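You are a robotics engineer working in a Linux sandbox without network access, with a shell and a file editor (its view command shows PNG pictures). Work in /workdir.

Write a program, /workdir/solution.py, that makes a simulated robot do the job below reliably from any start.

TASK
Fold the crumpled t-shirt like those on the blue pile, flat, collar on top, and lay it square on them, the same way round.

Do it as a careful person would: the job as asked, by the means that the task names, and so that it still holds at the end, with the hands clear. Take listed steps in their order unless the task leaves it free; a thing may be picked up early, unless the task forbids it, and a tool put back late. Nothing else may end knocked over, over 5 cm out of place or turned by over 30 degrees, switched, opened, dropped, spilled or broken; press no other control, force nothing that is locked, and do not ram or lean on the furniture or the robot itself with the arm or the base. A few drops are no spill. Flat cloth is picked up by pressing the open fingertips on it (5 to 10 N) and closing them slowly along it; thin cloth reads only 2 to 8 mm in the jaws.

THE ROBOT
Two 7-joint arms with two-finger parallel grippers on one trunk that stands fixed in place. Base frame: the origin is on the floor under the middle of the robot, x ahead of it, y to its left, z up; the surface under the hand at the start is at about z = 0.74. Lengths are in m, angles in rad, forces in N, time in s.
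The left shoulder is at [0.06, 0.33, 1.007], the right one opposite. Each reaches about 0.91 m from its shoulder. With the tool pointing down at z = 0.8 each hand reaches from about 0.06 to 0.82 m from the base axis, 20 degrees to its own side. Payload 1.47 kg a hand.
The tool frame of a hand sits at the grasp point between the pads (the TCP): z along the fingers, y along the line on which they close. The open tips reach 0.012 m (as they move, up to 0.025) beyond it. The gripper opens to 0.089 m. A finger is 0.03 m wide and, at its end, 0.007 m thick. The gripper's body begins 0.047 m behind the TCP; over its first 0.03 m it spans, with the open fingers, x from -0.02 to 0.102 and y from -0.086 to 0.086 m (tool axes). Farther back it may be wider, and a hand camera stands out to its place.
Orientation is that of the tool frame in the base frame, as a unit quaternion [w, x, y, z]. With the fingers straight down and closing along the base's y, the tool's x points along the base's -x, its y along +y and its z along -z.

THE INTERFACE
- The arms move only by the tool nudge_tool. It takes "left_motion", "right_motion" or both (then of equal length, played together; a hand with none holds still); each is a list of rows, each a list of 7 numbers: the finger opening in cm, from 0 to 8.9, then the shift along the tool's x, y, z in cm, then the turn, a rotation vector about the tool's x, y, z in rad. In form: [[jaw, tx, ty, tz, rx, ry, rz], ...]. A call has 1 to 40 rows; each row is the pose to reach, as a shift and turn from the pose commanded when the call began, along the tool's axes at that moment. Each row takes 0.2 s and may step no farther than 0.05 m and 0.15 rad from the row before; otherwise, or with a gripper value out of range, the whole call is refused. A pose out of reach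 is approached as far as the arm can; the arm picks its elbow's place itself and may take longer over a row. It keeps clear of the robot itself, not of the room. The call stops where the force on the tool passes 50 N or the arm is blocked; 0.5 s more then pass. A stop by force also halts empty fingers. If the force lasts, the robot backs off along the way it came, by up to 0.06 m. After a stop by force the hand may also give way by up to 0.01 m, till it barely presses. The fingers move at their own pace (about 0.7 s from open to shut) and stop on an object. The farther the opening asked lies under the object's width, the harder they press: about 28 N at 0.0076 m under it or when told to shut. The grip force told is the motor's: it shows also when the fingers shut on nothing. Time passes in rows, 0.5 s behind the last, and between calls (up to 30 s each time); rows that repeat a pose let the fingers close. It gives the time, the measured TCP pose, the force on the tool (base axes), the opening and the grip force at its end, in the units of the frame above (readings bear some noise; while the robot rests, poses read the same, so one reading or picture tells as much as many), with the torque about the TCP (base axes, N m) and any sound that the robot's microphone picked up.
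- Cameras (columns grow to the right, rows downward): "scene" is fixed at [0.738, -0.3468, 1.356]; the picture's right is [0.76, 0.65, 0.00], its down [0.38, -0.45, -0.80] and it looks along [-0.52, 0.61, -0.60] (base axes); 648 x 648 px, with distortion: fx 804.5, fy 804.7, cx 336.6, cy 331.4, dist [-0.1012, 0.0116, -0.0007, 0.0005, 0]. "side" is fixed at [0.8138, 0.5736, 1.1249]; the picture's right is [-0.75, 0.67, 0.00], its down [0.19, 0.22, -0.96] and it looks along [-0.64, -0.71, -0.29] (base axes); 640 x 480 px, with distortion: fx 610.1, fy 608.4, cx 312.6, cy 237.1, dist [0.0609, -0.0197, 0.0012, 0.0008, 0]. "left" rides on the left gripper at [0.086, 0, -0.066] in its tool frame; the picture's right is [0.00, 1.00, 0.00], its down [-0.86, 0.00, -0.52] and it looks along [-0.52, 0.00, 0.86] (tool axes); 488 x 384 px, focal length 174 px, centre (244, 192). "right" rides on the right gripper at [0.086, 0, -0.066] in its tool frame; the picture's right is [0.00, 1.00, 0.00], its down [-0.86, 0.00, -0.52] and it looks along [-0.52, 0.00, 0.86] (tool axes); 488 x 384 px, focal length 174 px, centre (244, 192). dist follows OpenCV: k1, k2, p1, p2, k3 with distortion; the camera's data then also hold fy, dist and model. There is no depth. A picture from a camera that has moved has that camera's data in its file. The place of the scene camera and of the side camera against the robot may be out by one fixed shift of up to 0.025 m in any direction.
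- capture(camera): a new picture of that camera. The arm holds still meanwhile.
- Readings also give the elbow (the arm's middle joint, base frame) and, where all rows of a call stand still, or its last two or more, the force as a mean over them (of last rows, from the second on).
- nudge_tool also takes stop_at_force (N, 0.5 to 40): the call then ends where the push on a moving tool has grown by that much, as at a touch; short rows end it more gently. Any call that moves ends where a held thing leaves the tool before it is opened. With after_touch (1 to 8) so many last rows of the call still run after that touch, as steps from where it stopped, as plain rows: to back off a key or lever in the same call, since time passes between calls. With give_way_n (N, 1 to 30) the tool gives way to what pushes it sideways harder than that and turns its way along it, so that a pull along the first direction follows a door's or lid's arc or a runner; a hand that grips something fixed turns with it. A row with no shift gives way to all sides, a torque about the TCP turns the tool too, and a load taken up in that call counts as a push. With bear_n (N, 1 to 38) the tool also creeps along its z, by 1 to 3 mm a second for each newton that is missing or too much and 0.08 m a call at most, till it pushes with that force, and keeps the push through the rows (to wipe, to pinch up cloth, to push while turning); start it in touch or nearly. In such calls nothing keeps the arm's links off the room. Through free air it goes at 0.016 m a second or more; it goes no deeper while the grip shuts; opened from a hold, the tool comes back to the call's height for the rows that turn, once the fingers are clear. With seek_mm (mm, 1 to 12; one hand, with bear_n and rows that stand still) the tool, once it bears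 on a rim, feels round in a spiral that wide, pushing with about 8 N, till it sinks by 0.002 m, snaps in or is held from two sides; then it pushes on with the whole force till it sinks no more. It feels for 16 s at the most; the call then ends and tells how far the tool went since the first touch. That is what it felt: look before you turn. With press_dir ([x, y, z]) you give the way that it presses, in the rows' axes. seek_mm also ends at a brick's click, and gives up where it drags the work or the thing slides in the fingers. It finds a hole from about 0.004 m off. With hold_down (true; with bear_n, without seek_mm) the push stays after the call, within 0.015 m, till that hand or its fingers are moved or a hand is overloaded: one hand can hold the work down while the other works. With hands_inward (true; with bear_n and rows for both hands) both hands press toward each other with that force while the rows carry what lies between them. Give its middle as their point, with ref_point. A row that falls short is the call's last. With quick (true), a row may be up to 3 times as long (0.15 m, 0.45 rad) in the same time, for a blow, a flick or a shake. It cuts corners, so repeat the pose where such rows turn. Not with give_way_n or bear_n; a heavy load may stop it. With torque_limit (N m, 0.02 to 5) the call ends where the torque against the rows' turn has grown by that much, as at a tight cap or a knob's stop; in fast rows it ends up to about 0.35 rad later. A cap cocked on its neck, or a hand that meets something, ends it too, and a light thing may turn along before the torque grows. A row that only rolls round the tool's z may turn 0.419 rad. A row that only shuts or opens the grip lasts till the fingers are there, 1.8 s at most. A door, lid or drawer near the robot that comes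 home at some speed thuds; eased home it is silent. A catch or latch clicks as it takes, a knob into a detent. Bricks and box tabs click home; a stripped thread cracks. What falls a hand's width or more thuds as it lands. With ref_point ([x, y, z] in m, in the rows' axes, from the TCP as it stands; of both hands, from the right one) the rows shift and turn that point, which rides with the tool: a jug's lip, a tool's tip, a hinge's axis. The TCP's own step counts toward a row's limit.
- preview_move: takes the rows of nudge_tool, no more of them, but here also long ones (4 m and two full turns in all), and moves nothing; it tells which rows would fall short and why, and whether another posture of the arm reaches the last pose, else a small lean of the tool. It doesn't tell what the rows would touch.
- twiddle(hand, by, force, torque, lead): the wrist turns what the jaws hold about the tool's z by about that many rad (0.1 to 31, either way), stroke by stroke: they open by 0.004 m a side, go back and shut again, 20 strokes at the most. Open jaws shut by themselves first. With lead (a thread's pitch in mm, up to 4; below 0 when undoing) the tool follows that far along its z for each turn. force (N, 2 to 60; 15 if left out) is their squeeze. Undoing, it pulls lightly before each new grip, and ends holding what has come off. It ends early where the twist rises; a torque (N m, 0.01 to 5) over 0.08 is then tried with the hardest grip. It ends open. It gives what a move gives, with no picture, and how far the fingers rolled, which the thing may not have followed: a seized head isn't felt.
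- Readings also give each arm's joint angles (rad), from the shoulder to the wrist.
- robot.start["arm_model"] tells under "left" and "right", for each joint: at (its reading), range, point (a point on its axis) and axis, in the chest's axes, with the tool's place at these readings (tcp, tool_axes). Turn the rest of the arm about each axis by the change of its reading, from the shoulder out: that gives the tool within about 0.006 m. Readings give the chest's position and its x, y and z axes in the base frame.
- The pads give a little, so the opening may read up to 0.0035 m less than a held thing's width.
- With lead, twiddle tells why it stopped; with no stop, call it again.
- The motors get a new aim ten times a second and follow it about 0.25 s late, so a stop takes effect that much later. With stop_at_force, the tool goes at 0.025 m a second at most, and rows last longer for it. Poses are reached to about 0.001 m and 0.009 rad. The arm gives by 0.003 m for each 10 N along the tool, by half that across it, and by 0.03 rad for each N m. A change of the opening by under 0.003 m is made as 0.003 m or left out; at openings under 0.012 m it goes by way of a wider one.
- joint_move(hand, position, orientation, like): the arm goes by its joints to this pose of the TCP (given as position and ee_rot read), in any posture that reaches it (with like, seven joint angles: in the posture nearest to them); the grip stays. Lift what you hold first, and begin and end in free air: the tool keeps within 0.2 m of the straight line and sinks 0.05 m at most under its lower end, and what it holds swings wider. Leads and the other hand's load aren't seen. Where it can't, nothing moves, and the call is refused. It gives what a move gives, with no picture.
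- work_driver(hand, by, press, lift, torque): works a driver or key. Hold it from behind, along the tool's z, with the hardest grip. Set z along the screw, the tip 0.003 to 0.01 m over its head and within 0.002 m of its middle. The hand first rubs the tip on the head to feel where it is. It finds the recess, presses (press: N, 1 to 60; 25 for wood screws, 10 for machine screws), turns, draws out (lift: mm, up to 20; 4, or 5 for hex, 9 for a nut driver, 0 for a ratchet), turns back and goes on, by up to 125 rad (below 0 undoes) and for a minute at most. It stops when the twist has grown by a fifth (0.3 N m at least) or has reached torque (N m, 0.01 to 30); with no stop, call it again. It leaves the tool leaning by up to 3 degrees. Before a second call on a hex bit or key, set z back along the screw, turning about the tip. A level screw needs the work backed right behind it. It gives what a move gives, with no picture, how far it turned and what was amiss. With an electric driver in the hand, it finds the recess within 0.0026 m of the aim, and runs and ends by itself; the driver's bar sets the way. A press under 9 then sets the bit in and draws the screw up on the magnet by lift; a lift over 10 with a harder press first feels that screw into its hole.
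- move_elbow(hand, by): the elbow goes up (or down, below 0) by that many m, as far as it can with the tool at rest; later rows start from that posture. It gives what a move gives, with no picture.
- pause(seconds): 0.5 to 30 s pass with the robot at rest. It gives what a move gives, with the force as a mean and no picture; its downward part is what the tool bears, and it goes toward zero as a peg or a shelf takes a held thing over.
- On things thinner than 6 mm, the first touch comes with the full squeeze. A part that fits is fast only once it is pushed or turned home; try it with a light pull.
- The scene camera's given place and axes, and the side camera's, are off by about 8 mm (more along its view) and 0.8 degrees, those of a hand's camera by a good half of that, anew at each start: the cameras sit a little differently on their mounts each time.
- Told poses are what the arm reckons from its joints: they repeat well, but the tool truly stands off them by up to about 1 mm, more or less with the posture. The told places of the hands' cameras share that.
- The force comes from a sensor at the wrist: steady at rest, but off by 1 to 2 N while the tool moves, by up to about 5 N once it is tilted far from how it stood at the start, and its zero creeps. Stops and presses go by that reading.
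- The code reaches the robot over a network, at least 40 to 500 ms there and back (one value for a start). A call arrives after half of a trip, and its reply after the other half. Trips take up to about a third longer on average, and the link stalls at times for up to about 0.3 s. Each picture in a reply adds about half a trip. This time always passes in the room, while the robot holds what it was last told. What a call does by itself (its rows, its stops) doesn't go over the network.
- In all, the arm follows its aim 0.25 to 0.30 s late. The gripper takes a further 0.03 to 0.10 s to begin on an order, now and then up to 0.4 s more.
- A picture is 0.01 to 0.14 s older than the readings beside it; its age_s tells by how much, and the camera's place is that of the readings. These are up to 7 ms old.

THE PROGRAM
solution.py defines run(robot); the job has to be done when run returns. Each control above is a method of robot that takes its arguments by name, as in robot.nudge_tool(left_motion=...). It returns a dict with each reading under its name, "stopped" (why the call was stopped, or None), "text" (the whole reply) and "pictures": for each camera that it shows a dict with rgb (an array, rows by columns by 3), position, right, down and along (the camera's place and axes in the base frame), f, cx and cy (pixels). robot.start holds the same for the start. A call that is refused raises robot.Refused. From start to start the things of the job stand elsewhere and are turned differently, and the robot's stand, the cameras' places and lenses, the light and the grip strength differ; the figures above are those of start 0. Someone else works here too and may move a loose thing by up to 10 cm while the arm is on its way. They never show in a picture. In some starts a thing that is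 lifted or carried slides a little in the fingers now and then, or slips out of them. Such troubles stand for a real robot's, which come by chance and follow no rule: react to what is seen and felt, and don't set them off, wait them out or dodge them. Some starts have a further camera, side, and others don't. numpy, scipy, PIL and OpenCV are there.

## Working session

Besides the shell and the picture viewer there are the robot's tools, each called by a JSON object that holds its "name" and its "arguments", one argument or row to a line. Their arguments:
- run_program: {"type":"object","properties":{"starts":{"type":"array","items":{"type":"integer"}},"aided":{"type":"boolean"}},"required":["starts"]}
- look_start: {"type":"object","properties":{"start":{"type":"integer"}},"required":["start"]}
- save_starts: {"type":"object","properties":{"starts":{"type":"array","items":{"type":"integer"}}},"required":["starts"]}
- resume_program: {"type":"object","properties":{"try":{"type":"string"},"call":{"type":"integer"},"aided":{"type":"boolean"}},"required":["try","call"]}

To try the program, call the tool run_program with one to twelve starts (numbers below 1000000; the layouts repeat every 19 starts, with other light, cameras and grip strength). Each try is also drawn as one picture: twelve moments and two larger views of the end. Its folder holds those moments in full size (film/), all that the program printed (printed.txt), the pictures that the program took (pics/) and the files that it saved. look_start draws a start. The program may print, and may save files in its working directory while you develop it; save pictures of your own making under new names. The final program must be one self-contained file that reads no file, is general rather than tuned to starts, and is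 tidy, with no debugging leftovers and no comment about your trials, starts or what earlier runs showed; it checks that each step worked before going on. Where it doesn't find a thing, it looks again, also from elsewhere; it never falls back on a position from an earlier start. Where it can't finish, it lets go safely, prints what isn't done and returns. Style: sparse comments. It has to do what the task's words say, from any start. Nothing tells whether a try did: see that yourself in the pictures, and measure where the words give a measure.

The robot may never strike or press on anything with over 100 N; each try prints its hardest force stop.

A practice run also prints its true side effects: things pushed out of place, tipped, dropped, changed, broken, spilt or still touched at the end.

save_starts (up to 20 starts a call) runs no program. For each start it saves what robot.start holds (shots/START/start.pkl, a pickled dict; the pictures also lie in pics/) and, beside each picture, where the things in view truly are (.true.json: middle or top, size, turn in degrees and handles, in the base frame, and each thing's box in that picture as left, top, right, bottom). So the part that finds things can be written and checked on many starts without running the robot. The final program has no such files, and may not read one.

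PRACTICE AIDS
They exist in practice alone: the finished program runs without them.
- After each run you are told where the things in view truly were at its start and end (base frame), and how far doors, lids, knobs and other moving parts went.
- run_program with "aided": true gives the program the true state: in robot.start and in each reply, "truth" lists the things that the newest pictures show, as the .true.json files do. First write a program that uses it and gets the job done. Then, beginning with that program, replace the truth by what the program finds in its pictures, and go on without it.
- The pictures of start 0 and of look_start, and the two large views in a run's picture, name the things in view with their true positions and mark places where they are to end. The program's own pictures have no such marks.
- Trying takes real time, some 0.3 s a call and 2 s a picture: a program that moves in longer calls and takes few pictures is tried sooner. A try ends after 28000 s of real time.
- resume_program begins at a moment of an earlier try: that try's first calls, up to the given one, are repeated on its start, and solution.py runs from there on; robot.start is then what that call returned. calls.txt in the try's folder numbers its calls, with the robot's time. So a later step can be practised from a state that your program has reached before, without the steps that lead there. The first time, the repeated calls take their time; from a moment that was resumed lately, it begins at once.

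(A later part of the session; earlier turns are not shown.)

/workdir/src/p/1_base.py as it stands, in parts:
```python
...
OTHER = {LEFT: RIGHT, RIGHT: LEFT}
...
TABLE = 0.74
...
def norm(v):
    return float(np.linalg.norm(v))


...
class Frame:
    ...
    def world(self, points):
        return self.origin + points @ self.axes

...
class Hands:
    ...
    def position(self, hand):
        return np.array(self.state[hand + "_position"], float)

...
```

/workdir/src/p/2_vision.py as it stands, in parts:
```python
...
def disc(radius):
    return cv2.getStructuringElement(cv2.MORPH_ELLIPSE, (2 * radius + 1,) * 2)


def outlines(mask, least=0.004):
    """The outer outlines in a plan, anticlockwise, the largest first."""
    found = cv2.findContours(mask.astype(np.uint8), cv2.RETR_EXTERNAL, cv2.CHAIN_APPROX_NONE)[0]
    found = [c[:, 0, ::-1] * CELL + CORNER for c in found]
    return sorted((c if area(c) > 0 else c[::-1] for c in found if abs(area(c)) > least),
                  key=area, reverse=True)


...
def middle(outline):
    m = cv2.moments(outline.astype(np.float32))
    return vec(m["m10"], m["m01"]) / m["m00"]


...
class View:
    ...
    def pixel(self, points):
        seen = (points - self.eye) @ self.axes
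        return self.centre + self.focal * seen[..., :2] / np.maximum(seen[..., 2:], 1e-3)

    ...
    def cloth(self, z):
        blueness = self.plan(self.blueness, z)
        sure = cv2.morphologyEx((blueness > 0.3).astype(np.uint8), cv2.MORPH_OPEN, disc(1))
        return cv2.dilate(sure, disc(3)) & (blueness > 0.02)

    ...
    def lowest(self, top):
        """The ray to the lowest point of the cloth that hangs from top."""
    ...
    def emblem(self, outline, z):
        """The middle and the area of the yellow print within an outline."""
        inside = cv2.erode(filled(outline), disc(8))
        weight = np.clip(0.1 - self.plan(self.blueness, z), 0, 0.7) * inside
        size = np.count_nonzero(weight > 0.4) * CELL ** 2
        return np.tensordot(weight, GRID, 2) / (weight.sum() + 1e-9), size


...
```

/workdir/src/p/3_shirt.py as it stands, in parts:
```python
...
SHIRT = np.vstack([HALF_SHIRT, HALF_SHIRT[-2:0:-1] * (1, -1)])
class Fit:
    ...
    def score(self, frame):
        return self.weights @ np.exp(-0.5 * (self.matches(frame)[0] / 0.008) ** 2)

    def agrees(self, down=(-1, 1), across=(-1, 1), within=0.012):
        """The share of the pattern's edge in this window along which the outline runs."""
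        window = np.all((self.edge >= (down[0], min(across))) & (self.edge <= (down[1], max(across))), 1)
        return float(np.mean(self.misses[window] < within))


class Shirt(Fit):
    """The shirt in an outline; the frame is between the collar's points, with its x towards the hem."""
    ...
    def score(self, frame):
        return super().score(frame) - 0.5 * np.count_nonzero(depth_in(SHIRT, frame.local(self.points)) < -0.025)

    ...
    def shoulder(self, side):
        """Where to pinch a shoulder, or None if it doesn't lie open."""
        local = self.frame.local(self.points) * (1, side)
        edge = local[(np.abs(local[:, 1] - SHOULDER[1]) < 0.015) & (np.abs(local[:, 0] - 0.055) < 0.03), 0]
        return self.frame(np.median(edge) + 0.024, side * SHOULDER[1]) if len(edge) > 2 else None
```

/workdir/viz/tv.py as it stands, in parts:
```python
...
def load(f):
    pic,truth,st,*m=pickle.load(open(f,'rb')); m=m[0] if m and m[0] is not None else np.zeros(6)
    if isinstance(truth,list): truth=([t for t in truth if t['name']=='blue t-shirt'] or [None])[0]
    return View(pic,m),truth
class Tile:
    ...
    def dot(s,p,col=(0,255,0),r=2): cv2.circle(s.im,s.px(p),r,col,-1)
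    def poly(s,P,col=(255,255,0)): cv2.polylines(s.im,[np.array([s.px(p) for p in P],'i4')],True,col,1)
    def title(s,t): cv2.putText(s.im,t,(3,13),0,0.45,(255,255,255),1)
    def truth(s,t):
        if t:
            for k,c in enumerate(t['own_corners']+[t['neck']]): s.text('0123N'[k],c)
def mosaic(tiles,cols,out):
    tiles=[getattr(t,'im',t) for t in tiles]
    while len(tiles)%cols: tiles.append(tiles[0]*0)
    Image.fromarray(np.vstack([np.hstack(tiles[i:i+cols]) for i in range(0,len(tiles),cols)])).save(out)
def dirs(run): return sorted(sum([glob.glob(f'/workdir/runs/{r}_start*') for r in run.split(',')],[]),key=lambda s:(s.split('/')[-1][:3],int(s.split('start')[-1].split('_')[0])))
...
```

{"name": "run_program", "arguments": {
  "starts": [698,705,726,748,760,780,804,825,845,871,891,911],
  "aided": true
}}

```text
start 698: the program ran to its end; ended at 131 s after 69 calls; force stops 0; side effects: shirt pile was pushed out of place; picture: runs/012_start698/film.png
truly, at the start (base frame, m): blue t-shirt middle [0.516, -0.257, 0.787], its own corners (two of the hem, then the upper outer ends) [[0.589, -0.301, 0.741], [0.572, -0.252, 0.741], [0.491, -0.135, 0.741], [0.591, -0.19, 0.741]], the middle of its top edge [0.536, -0.25, 0.838], 12% lying open; folded blue t-shirt middle [0.504, -0.674, 0.769], turned -89.0 degrees; folded blue t-shirt middle [0.521, -0.669, 0.749], turned -91.0 degrees
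truly, at the end (base frame, m): blue t-shirt middle [0.624, 0.286, 0.764], its own corners (two of the hem, then the upper outer ends) [[0.66, 0.507, 0.74], [0.621, 0.059, 0.741], [0.601, 0.02, 0.741], [0.647, 0.545, 0.718]], the middle of its top edge [0.737, 0.297, 0.742], 25% lying open

start 705: the program ran to its end; ended at 52 s after 38 calls; force stops 0; side effects: lab shirt is still touched; picture: runs/012_start705/film.png
truly, at the start (base frame, m): blue t-shirt middle [0.397, -0.071, 0.787], its own corners (two of the hem, then the upper outer ends) [[0.468, -0.117, 0.741], [0.453, -0.068, 0.741], [0.377, 0.053, 0.741], [0.475, -0.006, 0.741]], the middle of its top edge [0.417, -0.065, 0.838], 12% lying open; folded blue t-shirt middle [0.404, -0.524, 0.769], turned -89.0 degrees; folded blue t-shirt middle [0.421, -0.519, 0.749], turned -91.0 degrees
truly, at the end (base frame, m): blue t-shirt middle [0.487, -0.065, 1.275], its own corners (two of the hem, then the upper outer ends) [[0.506, -0.07, 0.912], [0.471, -0.132, 1.14], [0.495, -0.058, 1.693], [0.462, -0.015, 1.018]], the middle of its top edge [0.399, -0.048, 1.352], 7% lying open

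start 726: the program ran to its end; ended at 197 s after 104 calls; force stops 0; side effects: shirt pile was pushed out of place; picture: runs/012_start726/film.png
truly, at the start (base frame, m): blue t-shirt middle [0.593, -0.148, 0.787], its own corners (two of the hem, then the upper outer ends) [[0.649, -0.212, 0.741], [0.648, -0.16, 0.741], [0.607, -0.024, 0.741], [0.685, -0.107, 0.741]], the middle of its top edge [0.614, -0.148, 0.838], 12% lying open; folded blue t-shirt middle [0.554, -0.574, 0.769], turned -89.0 degrees; folded blue t-shirt middle [0.571, -0.569, 0.749], turned -91.0 degrees
truly, at the end (base frame, m): blue t-shirt middle [0.537, 0.245, 0.747], its own corners (two of the hem, then the upper outer ends) [[0.65, 0.456, 0.742], [0.561, 0.051, 0.741], [0.62, -0.021, 0.741], [0.579, 0.489, 0.741]], the middle of its top edge [0.754, 0.27, 0.742], 55% lying open; folded blue t-shirt middle [0.553, -0.19, 0.769], turned -89.0 degrees; folded blue t-shirt middle [0.567, -0.19, 0.749], turned -90.0 degrees

start 748: the program ran to its end; ended at 145 s after 72 calls; force stops 0; side effects: shirt pile was pushed out of place; picture: runs/012_start748/film.png
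truly, at the start (base frame, m): blue t-shirt middle [0.48, -0.046, 0.787], its own corners (two of the hem, then the upper outer ends) [[0.551, -0.093, 0.741], [0.536, -0.043, 0.741], [0.461, 0.078, 0.741], [0.558, 0.018, 0.741]], the middle of its top edge [0.5, -0.04, 0.838], 12% lying open
truly, at the end (base frame, m): blue t-shirt middle [0.438, 0.311, 0.747], its own corners (two of the hem, then the upper outer ends) [[0.546, 0.532, 0.751], [0.496, 0.09, 0.753], [0.502, 0.045, 0.749], [0.488, 0.562, 0.741]], the middle of its top edge [0.648, 0.33, 0.742], 54% lying open

start 760: the program ran to its end; ended at 97 s after 53 calls; force stops 0; side effects: lab shirt is still touched; picture: runs/012_start760/film.png
truly, at the start (base frame, m): blue t-shirt middle [0.582, 0.138, 0.787], its own corners (two of the hem, then the upper outer ends) [[0.658, 0.099, 0.741], [0.637, 0.147, 0.741], [0.549, 0.258, 0.741], [0.653, 0.21, 0.741]], the middle of its top edge [0.602, 0.146, 0.838], 12% lying open
truly, at the end (base frame, m): blue t-shirt middle [0.54, -0.06, 1.324], its own corners (two of the hem, then the upper outer ends) [[0.496, -0.084, 1.647], [0.526, -0.125, 1.322], [0.613, -0.069, 1.008], [0.525, -0.077, 1.215]], the middle of its top edge [0.49, -0.002, 1.09], 7% lying open; folded blue t-shirt middle [0.554, -0.374, 0.769], turned -89.0 degrees; folded blue t-shirt middle [0.571, -0.369, 0.749], turned -91.0 degrees

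start 780: the program ran to its end; ended at 43 s after 26 calls; force stops 0; side effects: none; picture: runs/012_start780/film.png
truly, at the start (base frame, m): blue t-shirt middle [0.472, 0.232, 0.787], its own corners (two of the hem, then the upper outer ends) [[0.555, 0.217, 0.741], [0.522, 0.257, 0.741], [0.405, 0.338, 0.741], [0.519, 0.322, 0.741]], the middle of its top edge [0.488, 0.245, 0.838], 12% lying open; folded blue t-shirt middle [0.454, -0.274, 0.769], turned -89.0 degrees; folded blue t-shirt middle [0.471, -0.269, 0.749], turned -91.0 degrees
truly, at the end (base frame, m): blue t-shirt middle [0.499, 0.007, 0.774], its own corners (two of the hem, then the upper outer ends) [[0.426, 0.003, 0.748], [0.55, 0.039, 0.741], [0.675, 0.112, 0.747], [0.473, -0.104, 0.741]], the middle of its top edge [0.517, -0.032, 0.759], 17% lying open; folded blue t-shirt middle [0.454, -0.274, 0.769], turned -89.0 degrees

start 804: the program ran to its end; ended at 232 s after 100 calls; force stops 0; side effects: shirt pile was pushed out of place; picture: runs/012_start804/film.png
truly, at the start (base frame, m): blue t-shirt middle [0.447, -0.18, 0.787], its own corners (two of the hem, then the upper outer ends) [[0.511, -0.236, 0.741], [0.503, -0.185, 0.741], [0.444, -0.055, 0.741], [0.533, -0.127, 0.741]], the middle of its top edge [0.468, -0.177, 0.838], 12% lying open
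truly, at the end (base frame, m): blue t-shirt middle [0.484, 0.276, 0.749], its own corners (two of the hem, then the upper outer ends) [[0.596, 0.499, 0.742], [0.554, 0.066, 0.742], [0.545, 0.017, 0.741], [0.539, 0.512, 0.743]], the middle of its top edge [0.692, 0.294, 0.742], 51% lying open; folded blue t-shirt middle [0.507, -0.162, 0.769], turned -89.0 degrees; folded blue t-shirt middle [0.52, -0.162, 0.749], turned -90.0 degrees

start 825: the program ran to its end; ended at 164 s after 69 calls; force stops 0; side effects: shirt pile was pushed out of place; picture: runs/012_start825/film.png
truly, at the start (base frame, m): blue t-shirt middle [0.47, -0.309, 0.787], its own corners (two of the hem, then the upper outer ends) [[0.546, -0.347, 0.741], [0.526, -0.3, 0.741], [0.436, -0.189, 0.741], [0.54, -0.236, 0.741]], the middle of its top edge [0.49, -0.301, 0.838], 12% lying open; folded blue t-shirt middle [0.454, -0.724, 0.769], turned -89.0 degrees; folded blue t-shirt middle [0.471, -0.719, 0.749], turned -91.0 degrees
truly, at the end (base frame, m): blue t-shirt middle [0.617, 0.295, 0.762], its own corners (two of the hem, then the upper outer ends) [[0.599, 0.468, 0.677], [0.583, 0.073, 0.741], [0.621, 0.019, 0.749], [0.61, 0.521, 0.741]], the middle of its top edge [0.745, 0.31, 0.742], 28% lying open

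start 845: the program ran to its end; ended at 152 s after 71 calls; force stops 0; side effects: lab shirt is still touched; picture: runs/012_start845/film.png
truly, at the start (base frame, m): blue t-shirt middle [0.436, -0.358, 0.787], its own corners (two of the hem, then the upper outer ends) [[0.518, -0.383, 0.741], [0.49, -0.34, 0.741], [0.383, -0.245, 0.741], [0.494, -0.274, 0.741]], the middle of its top edge [0.455, -0.347, 0.838], 12% lying open
truly, at the end (base frame, m): blue t-shirt middle [0.579, -0.032, 0.767], its own corners (two of the hem, then the upper outer ends) [[0.736, 0.365, 0.743], [0.436, 0.085, 0.741], [0.648, -0.354, 0.831], [0.309, 0.056, 0.746]], the middle of its top edge [0.516, -0.258, 0.764], 46% lying open

start 871: the program ran to its end; ended at 271 s after 114 calls; force stops 1, the hardest at 50 N; side effects: shirt pile was pushed out of place; lab shirt is still touched; picture: runs/012_start871/film.png
truly, at the start (base frame, m): blue t-shirt middle [0.448, -0.16, 0.787], its own corners (two of the hem, then the upper outer ends) [[0.512, -0.216, 0.741], [0.504, -0.165, 0.741], [0.445, -0.035, 0.741], [0.534, -0.107, 0.741]], the middle of its top edge [0.469, -0.157, 0.838], 12% lying open; folded blue t-shirt middle [0.404, -0.674, 0.769], turned -89.0 degrees; folded blue t-shirt middle [0.421, -0.669, 0.749], turned -91.0 degrees
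truly, at the end (base frame, m): blue t-shirt middle [0.377, -0.549, 0.796], its own corners (two of the hem, then the upper outer ends) [[0.424, -0.56, 0.781], [0.411, -0.583, 0.797], [0.484, -0.556, 0.795], [0.398, -0.544, 0.78]], the middle of its top edge [0.58, -0.534, 0.781], 32% lying open; folded blue t-shirt middle [0.403, -0.554, 0.769], turned -90.0 degrees; folded blue t-shirt middle [0.418, -0.554, 0.749], turned -91.0 degrees

start 891: the program ran to its end; ended at 8 s after 3 calls; force stops 0; side effects: none; picture: runs/012_start891/film.png
truly, at the start (base frame, m): blue t-shirt middle [0.349, 0.5, 0.787], its own corners (two of the hem, then the upper outer ends) [[0.401, 0.433, 0.741], [0.403, 0.485, 0.741], [0.369, 0.623, 0.741], [0.443, 0.536, 0.741]], the middle of its top edge [0.37, 0.499, 0.838], 12% lying open; folded blue t-shirt middle [0.404, -0.024, 0.769], turned -89.0 degrees; folded blue t-shirt middle [0.421, -0.019, 0.749], turned -91.0 degrees
truly, at the end (base frame, m): blue t-shirt middle [0.349, 0.5, 0.787], its own corners (two of the hem, then the upper outer ends) [[0.401, 0.433, 0.741], [0.403, 0.485, 0.741], [0.369, 0.623, 0.741], [0.443, 0.536, 0.741]], the middle of its top edge [0.37, 0.499, 0.838], 12% lying open

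start 911: the program ran to its end; ended at 152 s after 72 calls; force stops 0; side effects: shirt pile was pushed out of place; picture: runs/012_start911/film.png
truly, at the start (base frame, m): blue t-shirt middle [0.462, -0.008, 0.787], its own corners (two of the hem, then the upper outer ends) [[0.507, -0.081, 0.741], [0.514, -0.03, 0.741], [0.496, 0.112, 0.741], [0.56, 0.017, 0.741]], the middle of its top edge [0.483, -0.012, 0.838], 12% lying open
truly, at the end (base frame, m): blue t-shirt middle [0.531, 0.244, 0.747], its own corners (two of the hem, then the upper outer ends) [[0.672, 0.44, 0.742], [0.597, -0.012, 0.746], [0.636, -0.023, 0.741], [0.576, 0.499, 0.741]], the middle of its top edge [0.734, 0.283, 0.742], 53% lying open; folded blue t-shirt middle [0.501, -0.192, 0.769], turned -89.0 degrees; folded blue t-shirt middle [0.515, -0.192, 0.749], turned -90.0 degrees
```

```bash
cd /workdir/runs; for d in 012_*; do echo "== $d $(grep variant $d/log.txt)"; grep -h "SURVEY\|taut\|REFUSED\|STOP\|ERR=" $d/log.txt | cut -c1-150; grep -A12 FAIL $d/log.txt | grep "line\|Trouble\|Error" | tail -3 | sed 's/.*solution.py", //' | tr '\n' ' '; echo; done
```

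```text
== 012_start698 variant 0 (1, 1, 0.75, 0.5, 0.25, 0) 0 (4.0, 6)
SURVEY 0.28 -1.098 [0.363, 0.284] [0.499, -0.673] 0.015 [-0.819, -0.04, -1.423, -2.209, 6.064, -0.412]
#44 t=74.9 real=535 nudge2 tighten<spying<spread {'stop_at_force': 1.5} STOP stopped in row 2 (left hand): the force on the tool changed by as much as
taut 0.189 0.196
#55 t=106.7 real=799 nudge3 tighten<spying<halve {'stop_at_force': 1.5} STOP stopped in row 3 (left hand): the force on the tool changed by as much as
taut 0.207 0.225
     left [0.613, 0.499, 1.036] ERR=0.385 F [0.0, -1.3, -0.7] jaw 0.002 [-0.4, 0.3, 0.1, 1.5, -0.0, 1.3, -1.8]
     right [0.621, 0.046, 1.042] ERR=0.397 F [0.0, 1.1, -0.8] jaw 0.003 [3.1, -1.1, -1.6, 1.1, -1.2, 1.6, -0.5]
     left [0.611, 0.5, 1.08] ERR=0.095 F [-0.6, 0.0, 0.1] jaw 0.03 [-0.4, 0.3, 0.1, 1.3, -0.0, 1.4, -1.8]
     right [0.619, 0.041, 1.066] ERR=0.115 F [0.2, 0.6, 0.0] jaw 0.03 [3.1, -1.0, -1.5, 1.1, -1.2, 1.6, -0.5]
     right [0.351, 0.098, 1.31] ERR=0.015 F [0.2, 0.2, 0.0] jaw 0.03 [3.1, -0.2, -1.6, 1.1, -0.7, 1.7, 1.2]
     right [0.361, 0.074, 1.298] ERR=0.040 F [0.1, 0.4, -0.4] jaw 0.089 [3.1, -0.3, -1.6, 1.1, -0.8, 1.8, 1.5]
line 845, in halved_frame     raise Trouble("the shirt's front doesn't show") <run_path>.Trouble: the shirt's front doesn't show 
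== 012_start705 variant 1 (1, 0.65, 0.33, 0) 0.025 (4.0, 6)
SURVEY 0.22 -0.682 [0.364, 0.283] [0.4, -0.521] 0.019 [-1.856, -2.093, 5.67, 1.658, 4.111, -2.572]
line 733, in lowest_point     raise Trouble("the hanging shirt's lowest corner is not to be made out") <run_path>.Trouble: the hanging shirt's lowest corner is not to be made out 
== 012_start726 variant 2 (1, 1, 0.75, 0.5, 0.25, 0) -0.025 (5.0, 6)
SURVEY 0.328 -1.0 [0.36, 0.28] [0.548, -0.575] 0.018 [-4.063, -4.066, -7.556, 0.922, -4.877, -1.041]
#76 t=139.4 real=1188 nudge3 tighten<spying<spread {'stop_at_force': 1.5} STOP stopped in row 3 (left hand): the force on the tool changed by as much 
taut 0.188 0.201
#87 t=165.0 real=1372 nudge3 tighten<spying<halve {'stop_at_force': 1.5} STOP stopped in row 3 (left hand): the force on the tool changed by as much a
taut 0.194 0.211
     right [0.404, 0.074, 1.301] ERR=0.036 F [0.3, -0.4, -0.2] jaw 0.089 [3.1, -0.3, -1.6, 1.1, -0.8, 1.7, 1.4]
     left [0.351, 0.315, 1.027] ERR=0.271 F [0.4, -0.3, -0.1] jaw 0.05 [-1.0, -0.9, 0.7, 2.4, 0.5, 1.5, -0.4]
     right [0.537, 0.099, 1.093] ERR=0.281 F [0.6, 0.8, -0.2] jaw 0.05 [3.1, -0.8, -1.6, 1.3, -1.2, 1.5, 1.4]
     left [0.358, 0.277, 0.974] ERR=0.245 F [-0.2, 0.2, -0.5] jaw 0.05 [-0.9, -0.9, 0.8, 2.5, 0.6, 1.4, -0.4]
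     right [0.552, 0.099, 1.05] ERR=0.284 F [0.7, -0.5, -0.7] jaw 0.05 [3.1, -1.0, -1.6, 1.4, -1.3, 1.6, 1.5]
line 628, in pinch     raise Trouble("a pinch caught no cloth") <run_path>.Trouble: a pinch caught no cloth 
== 012_start748 variant 3 (1, 0.65, 0.33, 0) 0 (5.0, 6)
SURVEY 0.232 -0.896 [0.363, 0.282] [0.451, -0.472] 0.014 [-4.637, 2.858, 2.339, 7.776, -1.181, 2.323]
#44 t=85.5 real=654 nudge2 tighten<spying<spread {'stop_at_force': 1.5} STOP stopped in row 2 (left hand): the force on the tool changed by as much as
taut 0.19 0.202
#55 t=116.2 real=872 nudge3 tighten<spying<halve {'stop_at_force': 1.5} STOP stopped in row 3 (right hand): the force on the tool changed by as much a
taut 0.202 0.224
     left [0.282, 0.429, 1.07] ERR=0.348 F [-0.3, -0.3, -0.1] jaw 0.05 [-0.7, -0.8, 0.2, 2.4, 0.1, 1.6, -0.3]
     right [0.391, 0.132, 1.18] ERR=0.388 F [0.3, 0.9, 0.0] jaw 0.05 [3.1, -0.4, -1.6, 1.4, -0.8, 1.5, 1.4]
     left [0.283, 0.402, 1.037] ERR=0.342 F [-0.3, -0.2, 0.0] jaw 0.05 [-0.7, -0.9, 0.2, 2.5, 0.2, 1.5, -0.3]
     right [0.404, 0.135, 1.146] ERR=0.399 F [0.5, 0.6, 0.0] jaw 0.05 [3.1, -0.6, -1.6, 1.4, -0.9, 1.5, 1.4]
line 628, in pinch     raise Trouble("a pinch caught no cloth") <run_path>.Trouble: a pinch caught no cloth 
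== 012_start760 variant 4 (1, 1, 0.75, 0.5, 0.25, 0) 0.025 (4.0, 6)
SURVEY 0.332 -0.8 [0.363, 0.282] [0.551, -0.374] 0.019 [0.693, 1.256, 3.473, -2.149, -2.972, -2.575]
line 733, in lowest_point     raise Trouble("the hanging shirt's lowest corner is not to be made out") <run_path>.Trouble: the hanging shirt's lowest corner is not to be made out 
== 012_start780 variant 5 (1, 0.65, 0.33, 0) -0.025 (4.0, 6)
SURVEY 0.23 -0.702 [0.364, 0.283] [0.449, -0.275] 0.016 [-1.509, 4.793, 7.884, -3.172, -0.169, 1.902]
#26 t=42.5 real=302 nudge8 hang<untangle {'quick': True} STOP stopped in row 8 (left hand): the held thing left the tool; the commanded pose is now th
line 167, in play     raise Trouble(why) <run_path>.Trouble: stopped in row 8 (left hand): the held thing left the tool; the commanded pose is now the measured one 
== 012_start804 variant 6 (1, 1, 0.75, 0.5, 0.25, 0) 0 (5.0, 6)
SURVEY 0.282 -1.048 [0.363, 0.282] [0.501, -0.624] 0.018 [-3.887, -2.094, 11.883, 1.054, 0.145, -2.939]
#72 t=163.8 real=1185 nudge2 tighten<spying<spread {'stop_at_force': 1.5} STOP stopped in row 2 (left hand): the force on the tool changed by as much 
taut 0.189 0.198
#83 t=195.8 real=1340 nudge3 tighten<spying<halve {'stop_at_force': 1.5} STOP stopped in row 3 (right hand): the force on the tool changed by as much 
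taut 0.199 0.209
     right [0.371, 0.065, 1.293] ERR=0.053 F [-0.4, 0.1, -0.3] jaw 0.089 [3.1, -0.3, -1.6, 1.1, -0.8, 1.8, 1.5]
     left [0.311, 0.322, 1.028] ERR=0.264 F [-0.8, 0.0, -0.2] jaw 0.05 [-0.9, -1.0, 0.6, 2.5, 0.5, 1.6, -0.5]
     right [0.515, 0.095, 1.072] ERR=0.260 F [-0.1, -0.1, -0.1] jaw 0.05 [3.1, -0.8, -1.6, 1.3, -1.0, 1.5, 1.5]
     left [0.315, 0.297, 0.989] ERR=0.258 F [-0.2, 0.4, -0.1] jaw 0.05 [-0.8, -1.0, 0.7, 2.6, 0.6, 1.5, -0.5]
     right [0.524, 0.097, 1.037] ERR=0.271 F [-0.1, 0.0, -0.5] jaw 0.05 [3.1, -1.0, -1.6, 1.3, -1.2, 1.6, 1.5]
line 628, in pinch     raise Trouble("a pinch caught no cloth") <run_path>.Trouble: a pinch caught no cloth 
== 012_start825 variant 7 (1, 0.65, 0.33, 0) 0.025 (5.0, 6)
SURVEY 0.274 -0.894 [0.364, 0.284] [0.452, -0.723] 0.017 [-0.468, 1.264, 0.08, -1.452, 1.944, -3.014]
taut 0.19 0.203
taut 0.2 0.223
     left [0.607, 0.499, 1.036] ERR=0.385 F [0.2, -0.7, -0.5] jaw 0.002 [-0.4, 0.3, 0.2, 1.5, -0.1, 1.3, -1.8]
     right [0.614, 0.05, 1.042] ERR=0.396 F [0.7, 1.5, 0.3] jaw 0.003 [3.1, -1.1, -1.6, 1.1, -1.2, 1.6, -0.5]
     left [0.605, 0.499, 1.082] ERR=0.094 F [0.1, 0.4, -1.1] jaw 0.03 [-0.4, 0.3, 0.2, 1.4, -0.1, 1.4, -1.8]
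     right [0.613, 0.047, 1.061] ERR=0.120 F [0.2, 1.2, 0.7] jaw 0.03 [3.1, -1.0, -1.5, 1.1, -1.2, 1.6, -0.5]
     right [0.34, 0.089, 1.315] ERR=0.014 F [0.9, 0.4, 1.0] jaw 0.089 [3.1, -0.3, -1.6, 1.1, -0.8, 1.8, 1.3]
line 845, in halved_frame     raise Trouble("the shirt's front doesn't show") <run_path>.Trouble: the shirt's front doesn't show 
== 012_start845 variant 8 (1, 1, 0.75, 0.5, 0.25, 0) -0.025 (4.0, 6)
SURVEY 0.232 -1.198 [0.361, 0.282] [0.452, -0.774] 0.018 [3.811, -4.046, 8.95, -2.059, 3.598, 6.587]
#71 t=151.4 real=1189 nudge18 spread {} STOP stopped in row 4 (left hand): the held thing left the tool; the commanded pose is now the measured one
line 167, in play     raise Trouble(why) <run_path>.Trouble: stopped in row 4 (left hand): the held thing left the tool; the commanded pose is now the measured one 
== 012_start871 variant 9 (1, 0.65, 0.33, 0) 0 (4.0, 6)
SURVEY 0.22 -0.842 [0.364, 0.284] [0.401, -0.675] 0.013 [-2.155, 0.899, -0.823, -6.042, 2.448, -9.298]
#72 t=158.6 real=1235 nudge2 tighten<spying<spread {'stop_at_force': 1.5} STOP stopped in row 2 (right hand): the force on the tool changed by as much
taut 0.189 0.198
#83 t=190.8 real=1402 nudge3 tighten<spying<halve {'stop_at_force': 1.5} STOP stopped in row 3 (left hand): the force on the tool changed by as much a
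taut 0.198 0.22
#102 t=242.4 real=1589 nudge2 tighten<spying<stack {'stop_at_force': 1.5} STOP stopped in row 2 (left hand): the force on the tool changed by as much 
taut 0.12 0.126
#114 t=270.7 real=1727 nudge18 slide_pile {} STOP stopped in row 16 (right hand): the force on the tool passed its limit at 50 N (the readings are fro
line 167, in play     raise Trouble(why) <run_path>.Trouble: stopped in row 16 (right hand): the force on the tool passed its limit at 50 N (the readings are from after the stop); the commanded pose is now the measured one 
== 012_start891 variant 10 (1, 1, 0.75, 0.5, 0.25, 0) 0.025 (5.0, 6)
#2 t=7.1 real=5 joint0 survey {'hand': 'right'} STOP stopped (right hand): the arm was blocked; the commanded pose is now the measured one
#3 t=8.0 real=6 nudge3 survey {'quick': True} STOP stopped in row 2 (right hand): the arm was blocked (forearm on something outside); the commanded po
line 167, in play     raise Trouble(why) <run_path>.Trouble: stopped in row 2 (right hand): the arm was blocked (forearm on something outside); the commanded pose is now the measured one 
== 012_start911 variant 11 (1, 0.65, 0.33, 0) -0.025 (5.0, 6)
SURVEY 0.324 -0.578 [0.366, 0.286] [0.501, -0.424] 0.013 [3.959, -0.033, -1.388, -0.429, 8.139, 0.014]
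#44 t=92.7 real=692 nudge2 tighten<spying<spread {'stop_at_force': 1.5} STOP stopped in row 2 (right hand): the force on the tool changed by as much a
taut 0.19 0.198
#55 t=122.5 real=925 nudge3 tighten<spying<halve {'stop_at_force': 1.5} STOP stopped in row 3 (right hand): the force on the tool changed by as much a
taut 0.208 0.23
     right [0.394, 0.077, 1.304] ERR=0.030 F [-0.7, -0.5, -0.4] jaw 0.088 [3.1, -0.3, -1.6, 1.1, -0.8, 1.7, 1.4]
     left [0.354, 0.263, 1.014] ERR=0.242 F [-0.1, -0.1, 0.2] jaw 0.05 [-0.8, -0.9, 0.7, 2.4, 0.6, 1.5, -0.2]
     right [0.549, 0.1, 1.079] ERR=0.266 F [0.1, -0.6, -0.4] jaw 0.05 [3.1, -0.9, -1.6, 1.3, -1.2, 1.5, 1.4]
     left [0.358, 0.24, 0.977] ERR=0.239 F [-0.1, 0.1, -0.1] jaw 0.05 [-0.8, -0.9, 0.8, 2.5, 0.6, 1.4, -0.2]
     right [0.556, 0.1, 1.054] ERR=0.289 F [-0.1, -0.2, -0.1] jaw 0.05 [3.1, -1.0, -1.6, 1.3, -1.3, 1.5, 1.4]
line 628, in pinch     raise Trouble("a pinch caught no cloth") <run_path>.Trouble: a pinch caught no cloth 
```

```bash
cd /workdir; cat > viz/fit1.py <<'EOF'
import sys; sys.path.insert(0,'/workdir/viz')
from tv import *
exec(open('/workdir/src/p/3_shirt.py').read())
run,tag=sys.argv[1].split(':'); skip=int(os.environ.get('SKIP',0)); T=[]
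for d in dirs(run):
    for f in sorted(glob.glob(d+f'/cap_*_{tag}.pkl'))[skip:]:
        v,t=load(f)
        if not t: continue
        O=outlines(cv2.morphologyEx(v.cloth(TABLE+.004),cv2.MORPH_OPEN,disc(2)),.008)
        o=min(O,key=lambda o:norm(middle(o)-t['centre'][:2])); s=Shirt(o)
        k=Tile(v,(0.55,t['centre'][1]),.36,.5,.0026,TABLE); k.truth(t); k.poly(s.frame.world(SHIRT))
        for side in (-1,1):
            p=s.shoulder(side)
            if p is not None: k.dot(p)
        k.title(f"{d.split('start')[-1]} #{f.split('cap_')[-1][:3]} sc{s.score(s.frame):.0f} col{s.agrees((-.01,.05),(-.16,.16)):.2f} em{v.emblem(o,TABLE)[1]*1e3:.1f} "+' '.join(f'{p[0]:.2f},{p[1]:.2f}' for p in (s.shoulder(1),s.shoulder(-1)) if p is not None)); T.append(k)
mosaic(T,4,'/workdir/viz/a.png'); print(len(T))
EOF
SKIP=1 python3 viz/fit1.py 012:open
```

```text
8
```

View /workdir/viz/a.png

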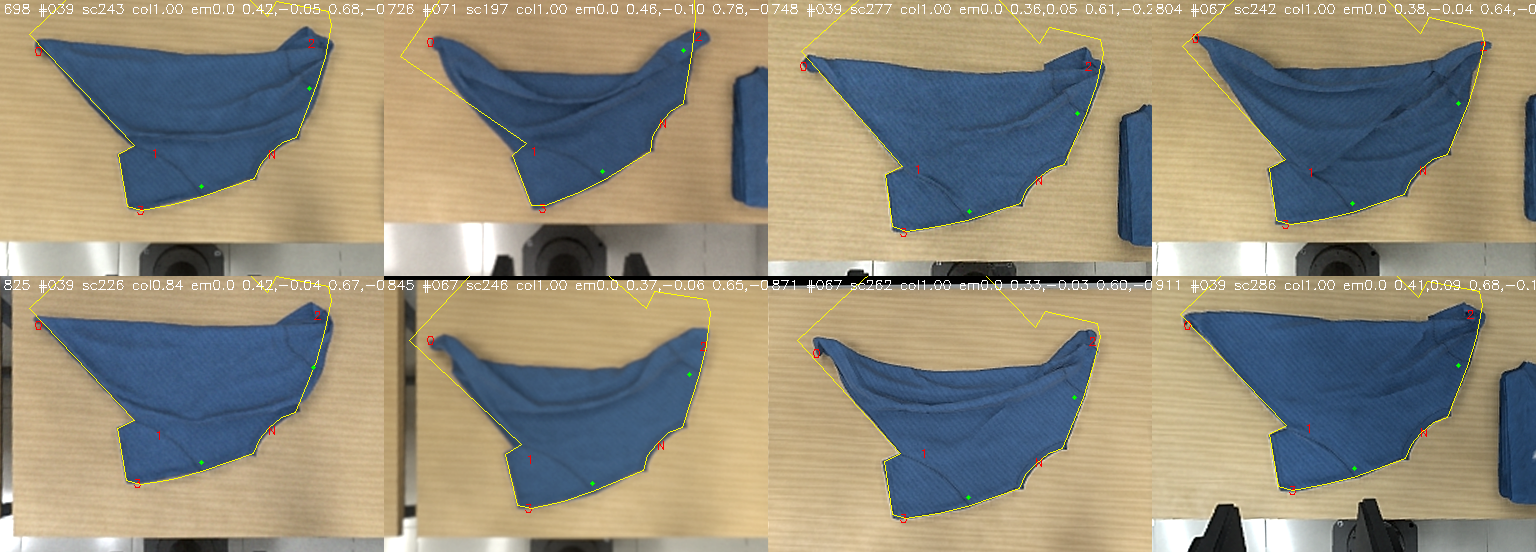

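```bash
cd /workdir/runs; sed -n '/hang<untangle/,$p' 012_start705/log.txt | cut -c1-175 | sed 's/ real=[0-9]*//; s/F \[[^]]*\]//' | head -40; echo; sed -n '/hang<untangle/,$p' 012_start804/log.txt | cut -c1-175 | sed 's/ real=[0-9]*//; s/F \[[^]]*\]//' | grep -v "^ *pile" | head -42
```

```text
#24 t=36.7 nudge9 hang<untangle {} 
     right [0.415, -0.023, 1.147]   jaw 0.003 [0.4, 0.0, 0.3, 1.5, 0.0, 1.6, 0.3]
#25 t=39.6 nudge8 hang<untangle {'quick': True} 
     right [0.46, -0.077, 1.681]   jaw 0.003 [0.3, -0.1, 0.2, 1.1, 0.1, 0.5, 0.1]
#26 t=42.3 joint0 hang<untangle {'hand': 'left'} 
     left [0.369, 0.134, 0.94]   jaw 0.089 [-0.2, -0.1, 0.0, 2.8, 1.6, 1.5, -1.2]
#27 t=44.4 pause0 hang<untangle {'seconds': 1.5} 
#28 capture left lowest_point<catch<untangle
     truth [[0.504, -0.073, 0.912], [0.474, -0.134, 1.14], [0.496, -0.058, 1.693], [0.458, -0.017, 1.017]] [0.398, -0.052, 1.351] 0.07 1.695
#29 t=45.9 nudge3 lowest_point<catch<untangle {'quick': True} 
     left [0.506, 0.151, 0.939]   jaw 0.089 [-0.2, 0.6, 0.1, 1.8, 1.2, 1.9, -0.9]
#30 capture left lowest_point<catch<untangle
     truth [[0.506, -0.074, 0.911], [0.47, -0.132, 1.14], [0.496, -0.058, 1.692], [0.46, -0.017, 1.017]] [0.399, -0.048, 1.351] 0.07 1.695
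#31 t=47.3 nudge3 lowest_point<catch<untangle {'quick': True} 
     left [0.426, 0.15, 0.94]   jaw 0.089 [-0.2, 0.1, -0.0, 2.7, 1.6, 1.5, -1.2]
#32 capture left lowest_point<catch<untangle
     truth [[0.502, -0.075, 0.911], [0.471, -0.132, 1.139], [0.496, -0.057, 1.692], [0.458, -0.017, 1.017]] [0.398, -0.049, 1.351] 0.07 1.695
#33 t=48.6 nudge3 lowest_point<catch<untangle {'quick': True} 
     left [0.561, 0.162, 0.94]   jaw 0.089 [-0.2, 0.8, 0.0, 1.5, 1.2, 1.9, -0.8]
#34 capture left lowest_point<catch<untangle
     truth [[0.504, -0.072, 0.912], [0.473, -0.132, 1.14], [0.495, -0.058, 1.693], [0.461, -0.013, 1.018]] [0.4, -0.05, 1.351] 0.07 1.696
#35 t=50.1 nudge3 lowest_point<catch<untangle {'quick': True} 
     left [0.426, 0.162, 0.941]   jaw 0.089 [-0.2, 0.1, -0.0, 2.7, 1.6, 1.6, -1.2]
#36 capture left lowest_point<catch<untangle
     truth [[0.5, -0.074, 0.911], [0.472, -0.133, 1.138], [0.495, -0.057, 1.692], [0.458, -0.014, 1.017]] [0.399, -0.05, 1.35] 0.07 1.695
#37 t=51.5 nudge3 lowest_point<catch<untangle {'quick': True} 
     left [0.563, 0.176, 0.94]   jaw 0.089 [-0.2, 0.8, 0.0, 1.5, 1.2, 1.9, -0.8]
#38 capture left lowest_point<catch<untangle
     truth [[0.503, -0.071, 0.911], [0.473, -0.133, 1.139], [0.495, -0.058, 1.693], [0.46, -0.013, 1.017]] [0.4, -0.05, 1.35] 0.07 1.696
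FAIL ew, outline)
    ~~~~~~~~~~~~^^^^^^^^^^^^^^^
  File "solution.py", line 758, in untangle
    span = self.catch(OTHER[hand])
  File "solution.py", line 739, in catch
    tip = self.lowest_point(hand)
  File "solution.py", line 733, in lowest_point
    raise Trouble("the hanging shirt's lowest corner is not to be made out")
<run_path>.Trouble: the hanging shirt's lowest corner is not to be made out


#24 t=44.3 nudge9 hang<untangle {} 
     right [0.447, -0.075, 1.147]   jaw 0.004 [1.1, -0.0, -0.5, 1.5, -0.0, 1.6, 0.2]
#25 t=47.0 nudge8 hang<untangle {'quick': True} 
     right [0.462, -0.082, 1.68]   jaw 0.004 [1.1, -0.2, -0.4, 1.1, -0.2, 0.5, 0.3]
#26 t=50.1 joint0 hang<untangle {'hand': 'left'} 
     left [0.369, 0.133, 0.94]   jaw 0.089 [-0.2, -0.1, 0.0, 2.9, 1.7, 1.5, -1.2]
#27 t=52.6 pause0 hang<untangle {'seconds': 1.5} 
#28 capture left lowest_point<catch<untangle
     truth [[0.528, -0.048, 0.945], [0.479, -0.168, 1.177], [0.485, -0.068, 1.695], [0.459, -0.045, 1.037]] [0.412, -0.061, 1.357] 0.07 1.718
#29 t=54.9 nudge3 lowest_point<catch<untangle {'quick': True} 
     left [0.507, 0.146, 0.939]   jaw 0.089 [-0.1, 0.6, 0.0, 1.8, 1.2, 1.9, -0.9]
#30 capture left lowest_point<catch<untangle
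     truth [[0.533, -0.055, 0.945], [0.469, -0.166, 1.177], [0.485, -0.068, 1.695], [0.464, -0.042, 1.037]] [0.415, -0.058, 1.356] 0.07 1.718
#31 t=57.6 nudge5 catch<untangle {'quick': True} 
     left [0.511, 0.055, 0.985]   jaw 0.089 [-0.0, 0.1, 0.2, 2.3, 1.7, 1.3, -2.5]
#32 t=59.5 nudge5 catch<untangle {} 
     left [0.533, -0.067, 0.969]   jaw 0.089 [0.2, 0.3, 0.3, 2.1, 1.9, 1.0, -2.5]
#33 t=62.3 nudge1 catch<untangle {} 
     left [0.533, -0.067, 0.97]   jaw 0.003 [0.2, 0.3, 0.3, 2.1, 1.9, 1.0, -2.5]
#34 t=66.5 nudge15 untangle {} 
     left [0.43, 0.236, 1.301]   jaw 0.003 [-0.0, -0.0, 0.2, 1.1, 0.0, 2.1, -1.3]
     right [0.431, -0.238, 1.3]   jaw 0.004 [1.7, -0.2, -1.2, 1.1, -0.2, 2.1, -1.2]
#35 t=68.2 nudge1 release<untangle {} 
     right [0.431, -0.238, 1.3]   jaw 0.088 [1.8, -0.2, -1.2, 1.1, -0.2, 2.1, -1.2]
#36 t=71.1 nudge6 release<untangle {} 
     right [0.43, -0.238, 1.44]   jaw 0.088 [1.6, -0.5, -0.6, 1.1, -0.7, 1.8, -0.9]
#37 t=73.0 nudge5 untangle {'quick': True} 
     right [0.4, -0.359, 1.35]   jaw 0.088 [1.2, -0.4, -0.8, 1.1, -0.4, 2.1, 0.2]
#38 t=75.8 nudge9 hang<untangle {} 
     left [0.446, 0.159, 1.15]   jaw 0.003 [-0.0, -0.2, 0.4, 1.7, 0.1, 1.6, -0.0]
#39 t=78.6 nudge8 hang<untangle {'quick': True} 
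     left [0.458, 0.079, 1.68]   jaw 0.003 [0.0, -0.2, 0.4, 1.1, 0.2, 0.5, 0.0]
#40 t=82.1 joint0 hang<untangle {'hand': 'right'} 
     right [0.37, -0.134, 0.94]   jaw 0.088 [-0.1, -0.1, -0.1, 2.9, 1.7, 1.5, -1.2]
#41 t=84.5 pause0 hang<untangle {'seconds': 1.5} 
#42 capture right lowest_point<catch<untangle
     truth [[0.462, 0.073, 1.652], [0.457, -0.004, 1.339], [0.448, 0.044, 0.993], [0.488, -0.007, 1.238]] [0.567, 0.033, 1.084] 0.06 1.716
#43 t=86.8 nudge3 lowest_point<catch<untangle {'quick': True} 
     right [0.505, -0.147, 0.941]   jaw 0.088 [-0.1, 0.6, 0.0, 1.8, 1.2, 1.9, -0.9]
#44 capture right lowest_point<catch<untangle
     truth [[0.462, 0.073, 1.651], [0.455, 0.0, 1.338], [0.445, 0.049, 0.993], [0.484, -0.006, 1.237]] [0.564, 0.033, 1.083] 0.06 1.716
#45 t=89.4 nudge5 catch<untangle {'quick': True} 
```

```bash
cd /workdir; cat > viz/low.py <<'EOF'
import sys; sys.path.insert(0,'/workdir/viz')
from tv import *
T=[]
for d in dirs(sys.argv[1]):
    if len(sys.argv)>2 and d.split('start')[-1] not in sys.argv[2:]: continue
    for f in sorted(glob.glob(d+'/cap_*_lowest_point.pkl'))[:int(os.environ.get('N',2))]:
        v,t=load(f); st=pickle.load(open(f,'rb'))[2]; h=f.split('_')[-3]; im=v.picture['rgb'].copy()
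        top=np.array(st[OTHER[h]+'_position'])
        try: p=v.pixel(v.eye+v.lowest(top)); cv2.circle(im,tuple(p.astype(int).tolist()),5,(255,0,0),1)
        except Trouble as e: print(f,e)
        if t:
            for k,c in enumerate(t['own_corners']): cv2.putText(im,str(k),tuple(np.clip(v.pixel(np.array(c)),-99,999).astype(int).tolist()),0,.4,(0,255,0),1)
        cv2.putText(im,d.split('start')[-1]+' #'+f.split('cap_')[-1][:3],(3,13),0,.45,(255,255,0),1); T.append(im[:260])
mosaic(T,3,'/workdir/viz/a.png')
EOF
N=3 python3 viz/low.py 012 705 804 760 726
```

```text
(no output)
```

View /workdir/viz/a.png

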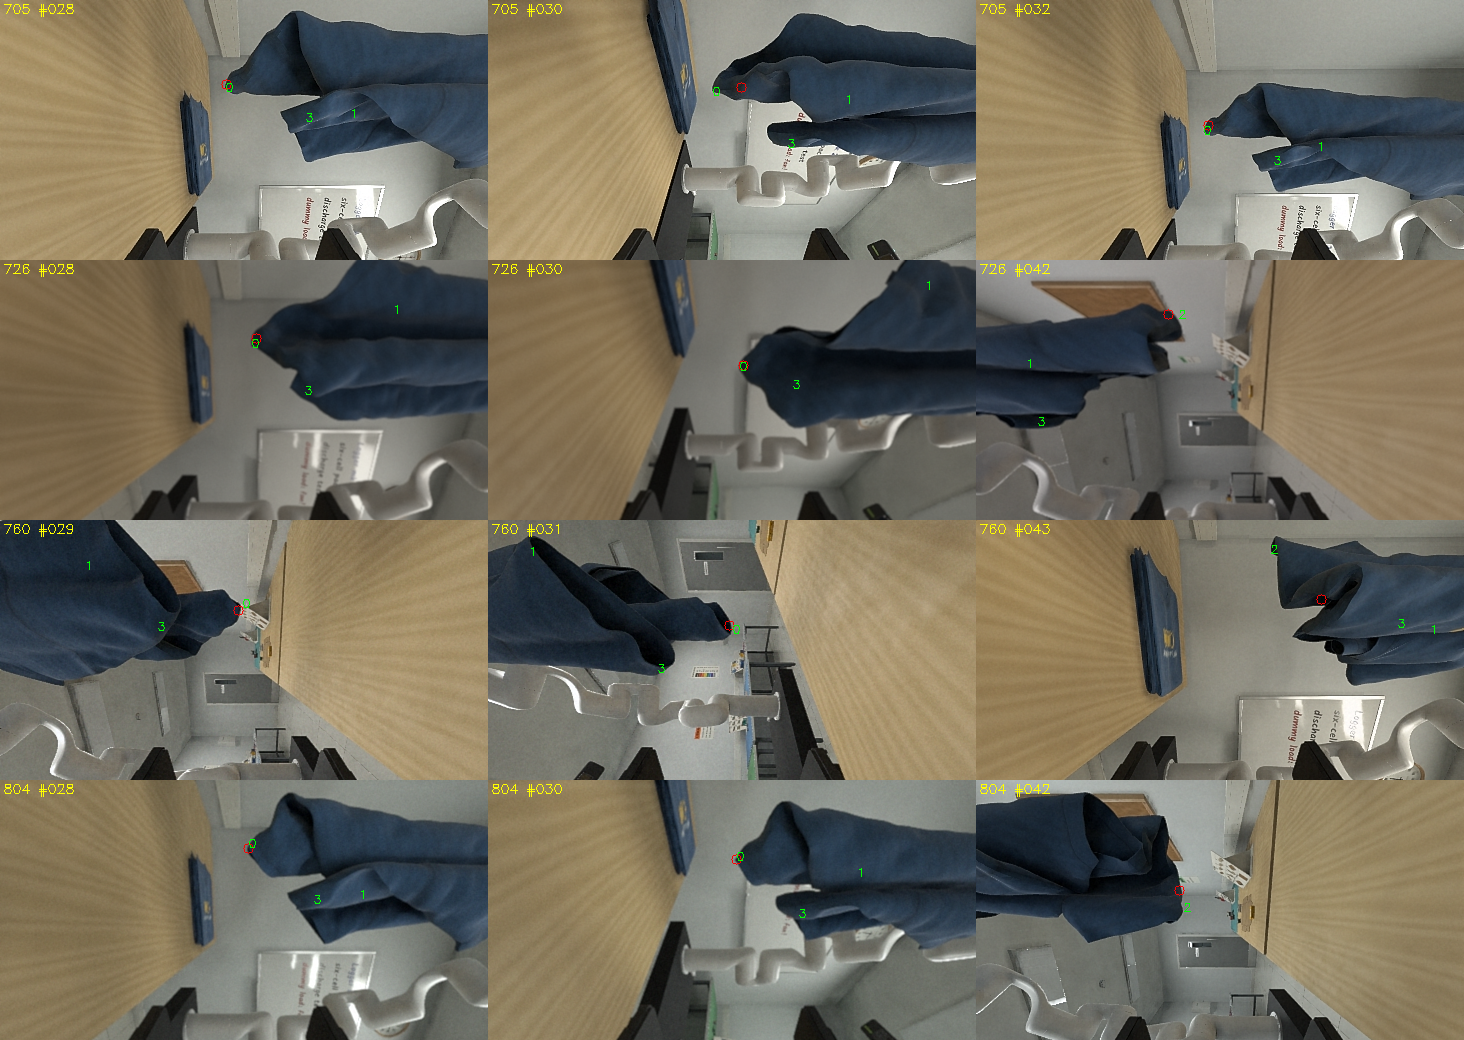

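```bash
cd /workdir; python3 - <<'EOF'
import sys; sys.path.insert(0,'/workdir/viz')
from tv import *
T=[]
for d in dirs('012'):
    F=sorted(glob.glob(d+'/cap_*_flat.pkl'))
    if not F: continue
    for f in F[:1]+sorted(glob.glob(d+'/cap_*_half.pkl')):
        v,t=load(f); k=Tile(v,(0.55,t['centre'][1]),.4,.4,.0026,TABLE); k.truth(t); k.title(d.split('start')[-1]+' #'+f.split('cap_')[-1][:3]); T.append(k)
mosaic(T,6,'viz/a.png')
EOF
```

```text
(no output)
```

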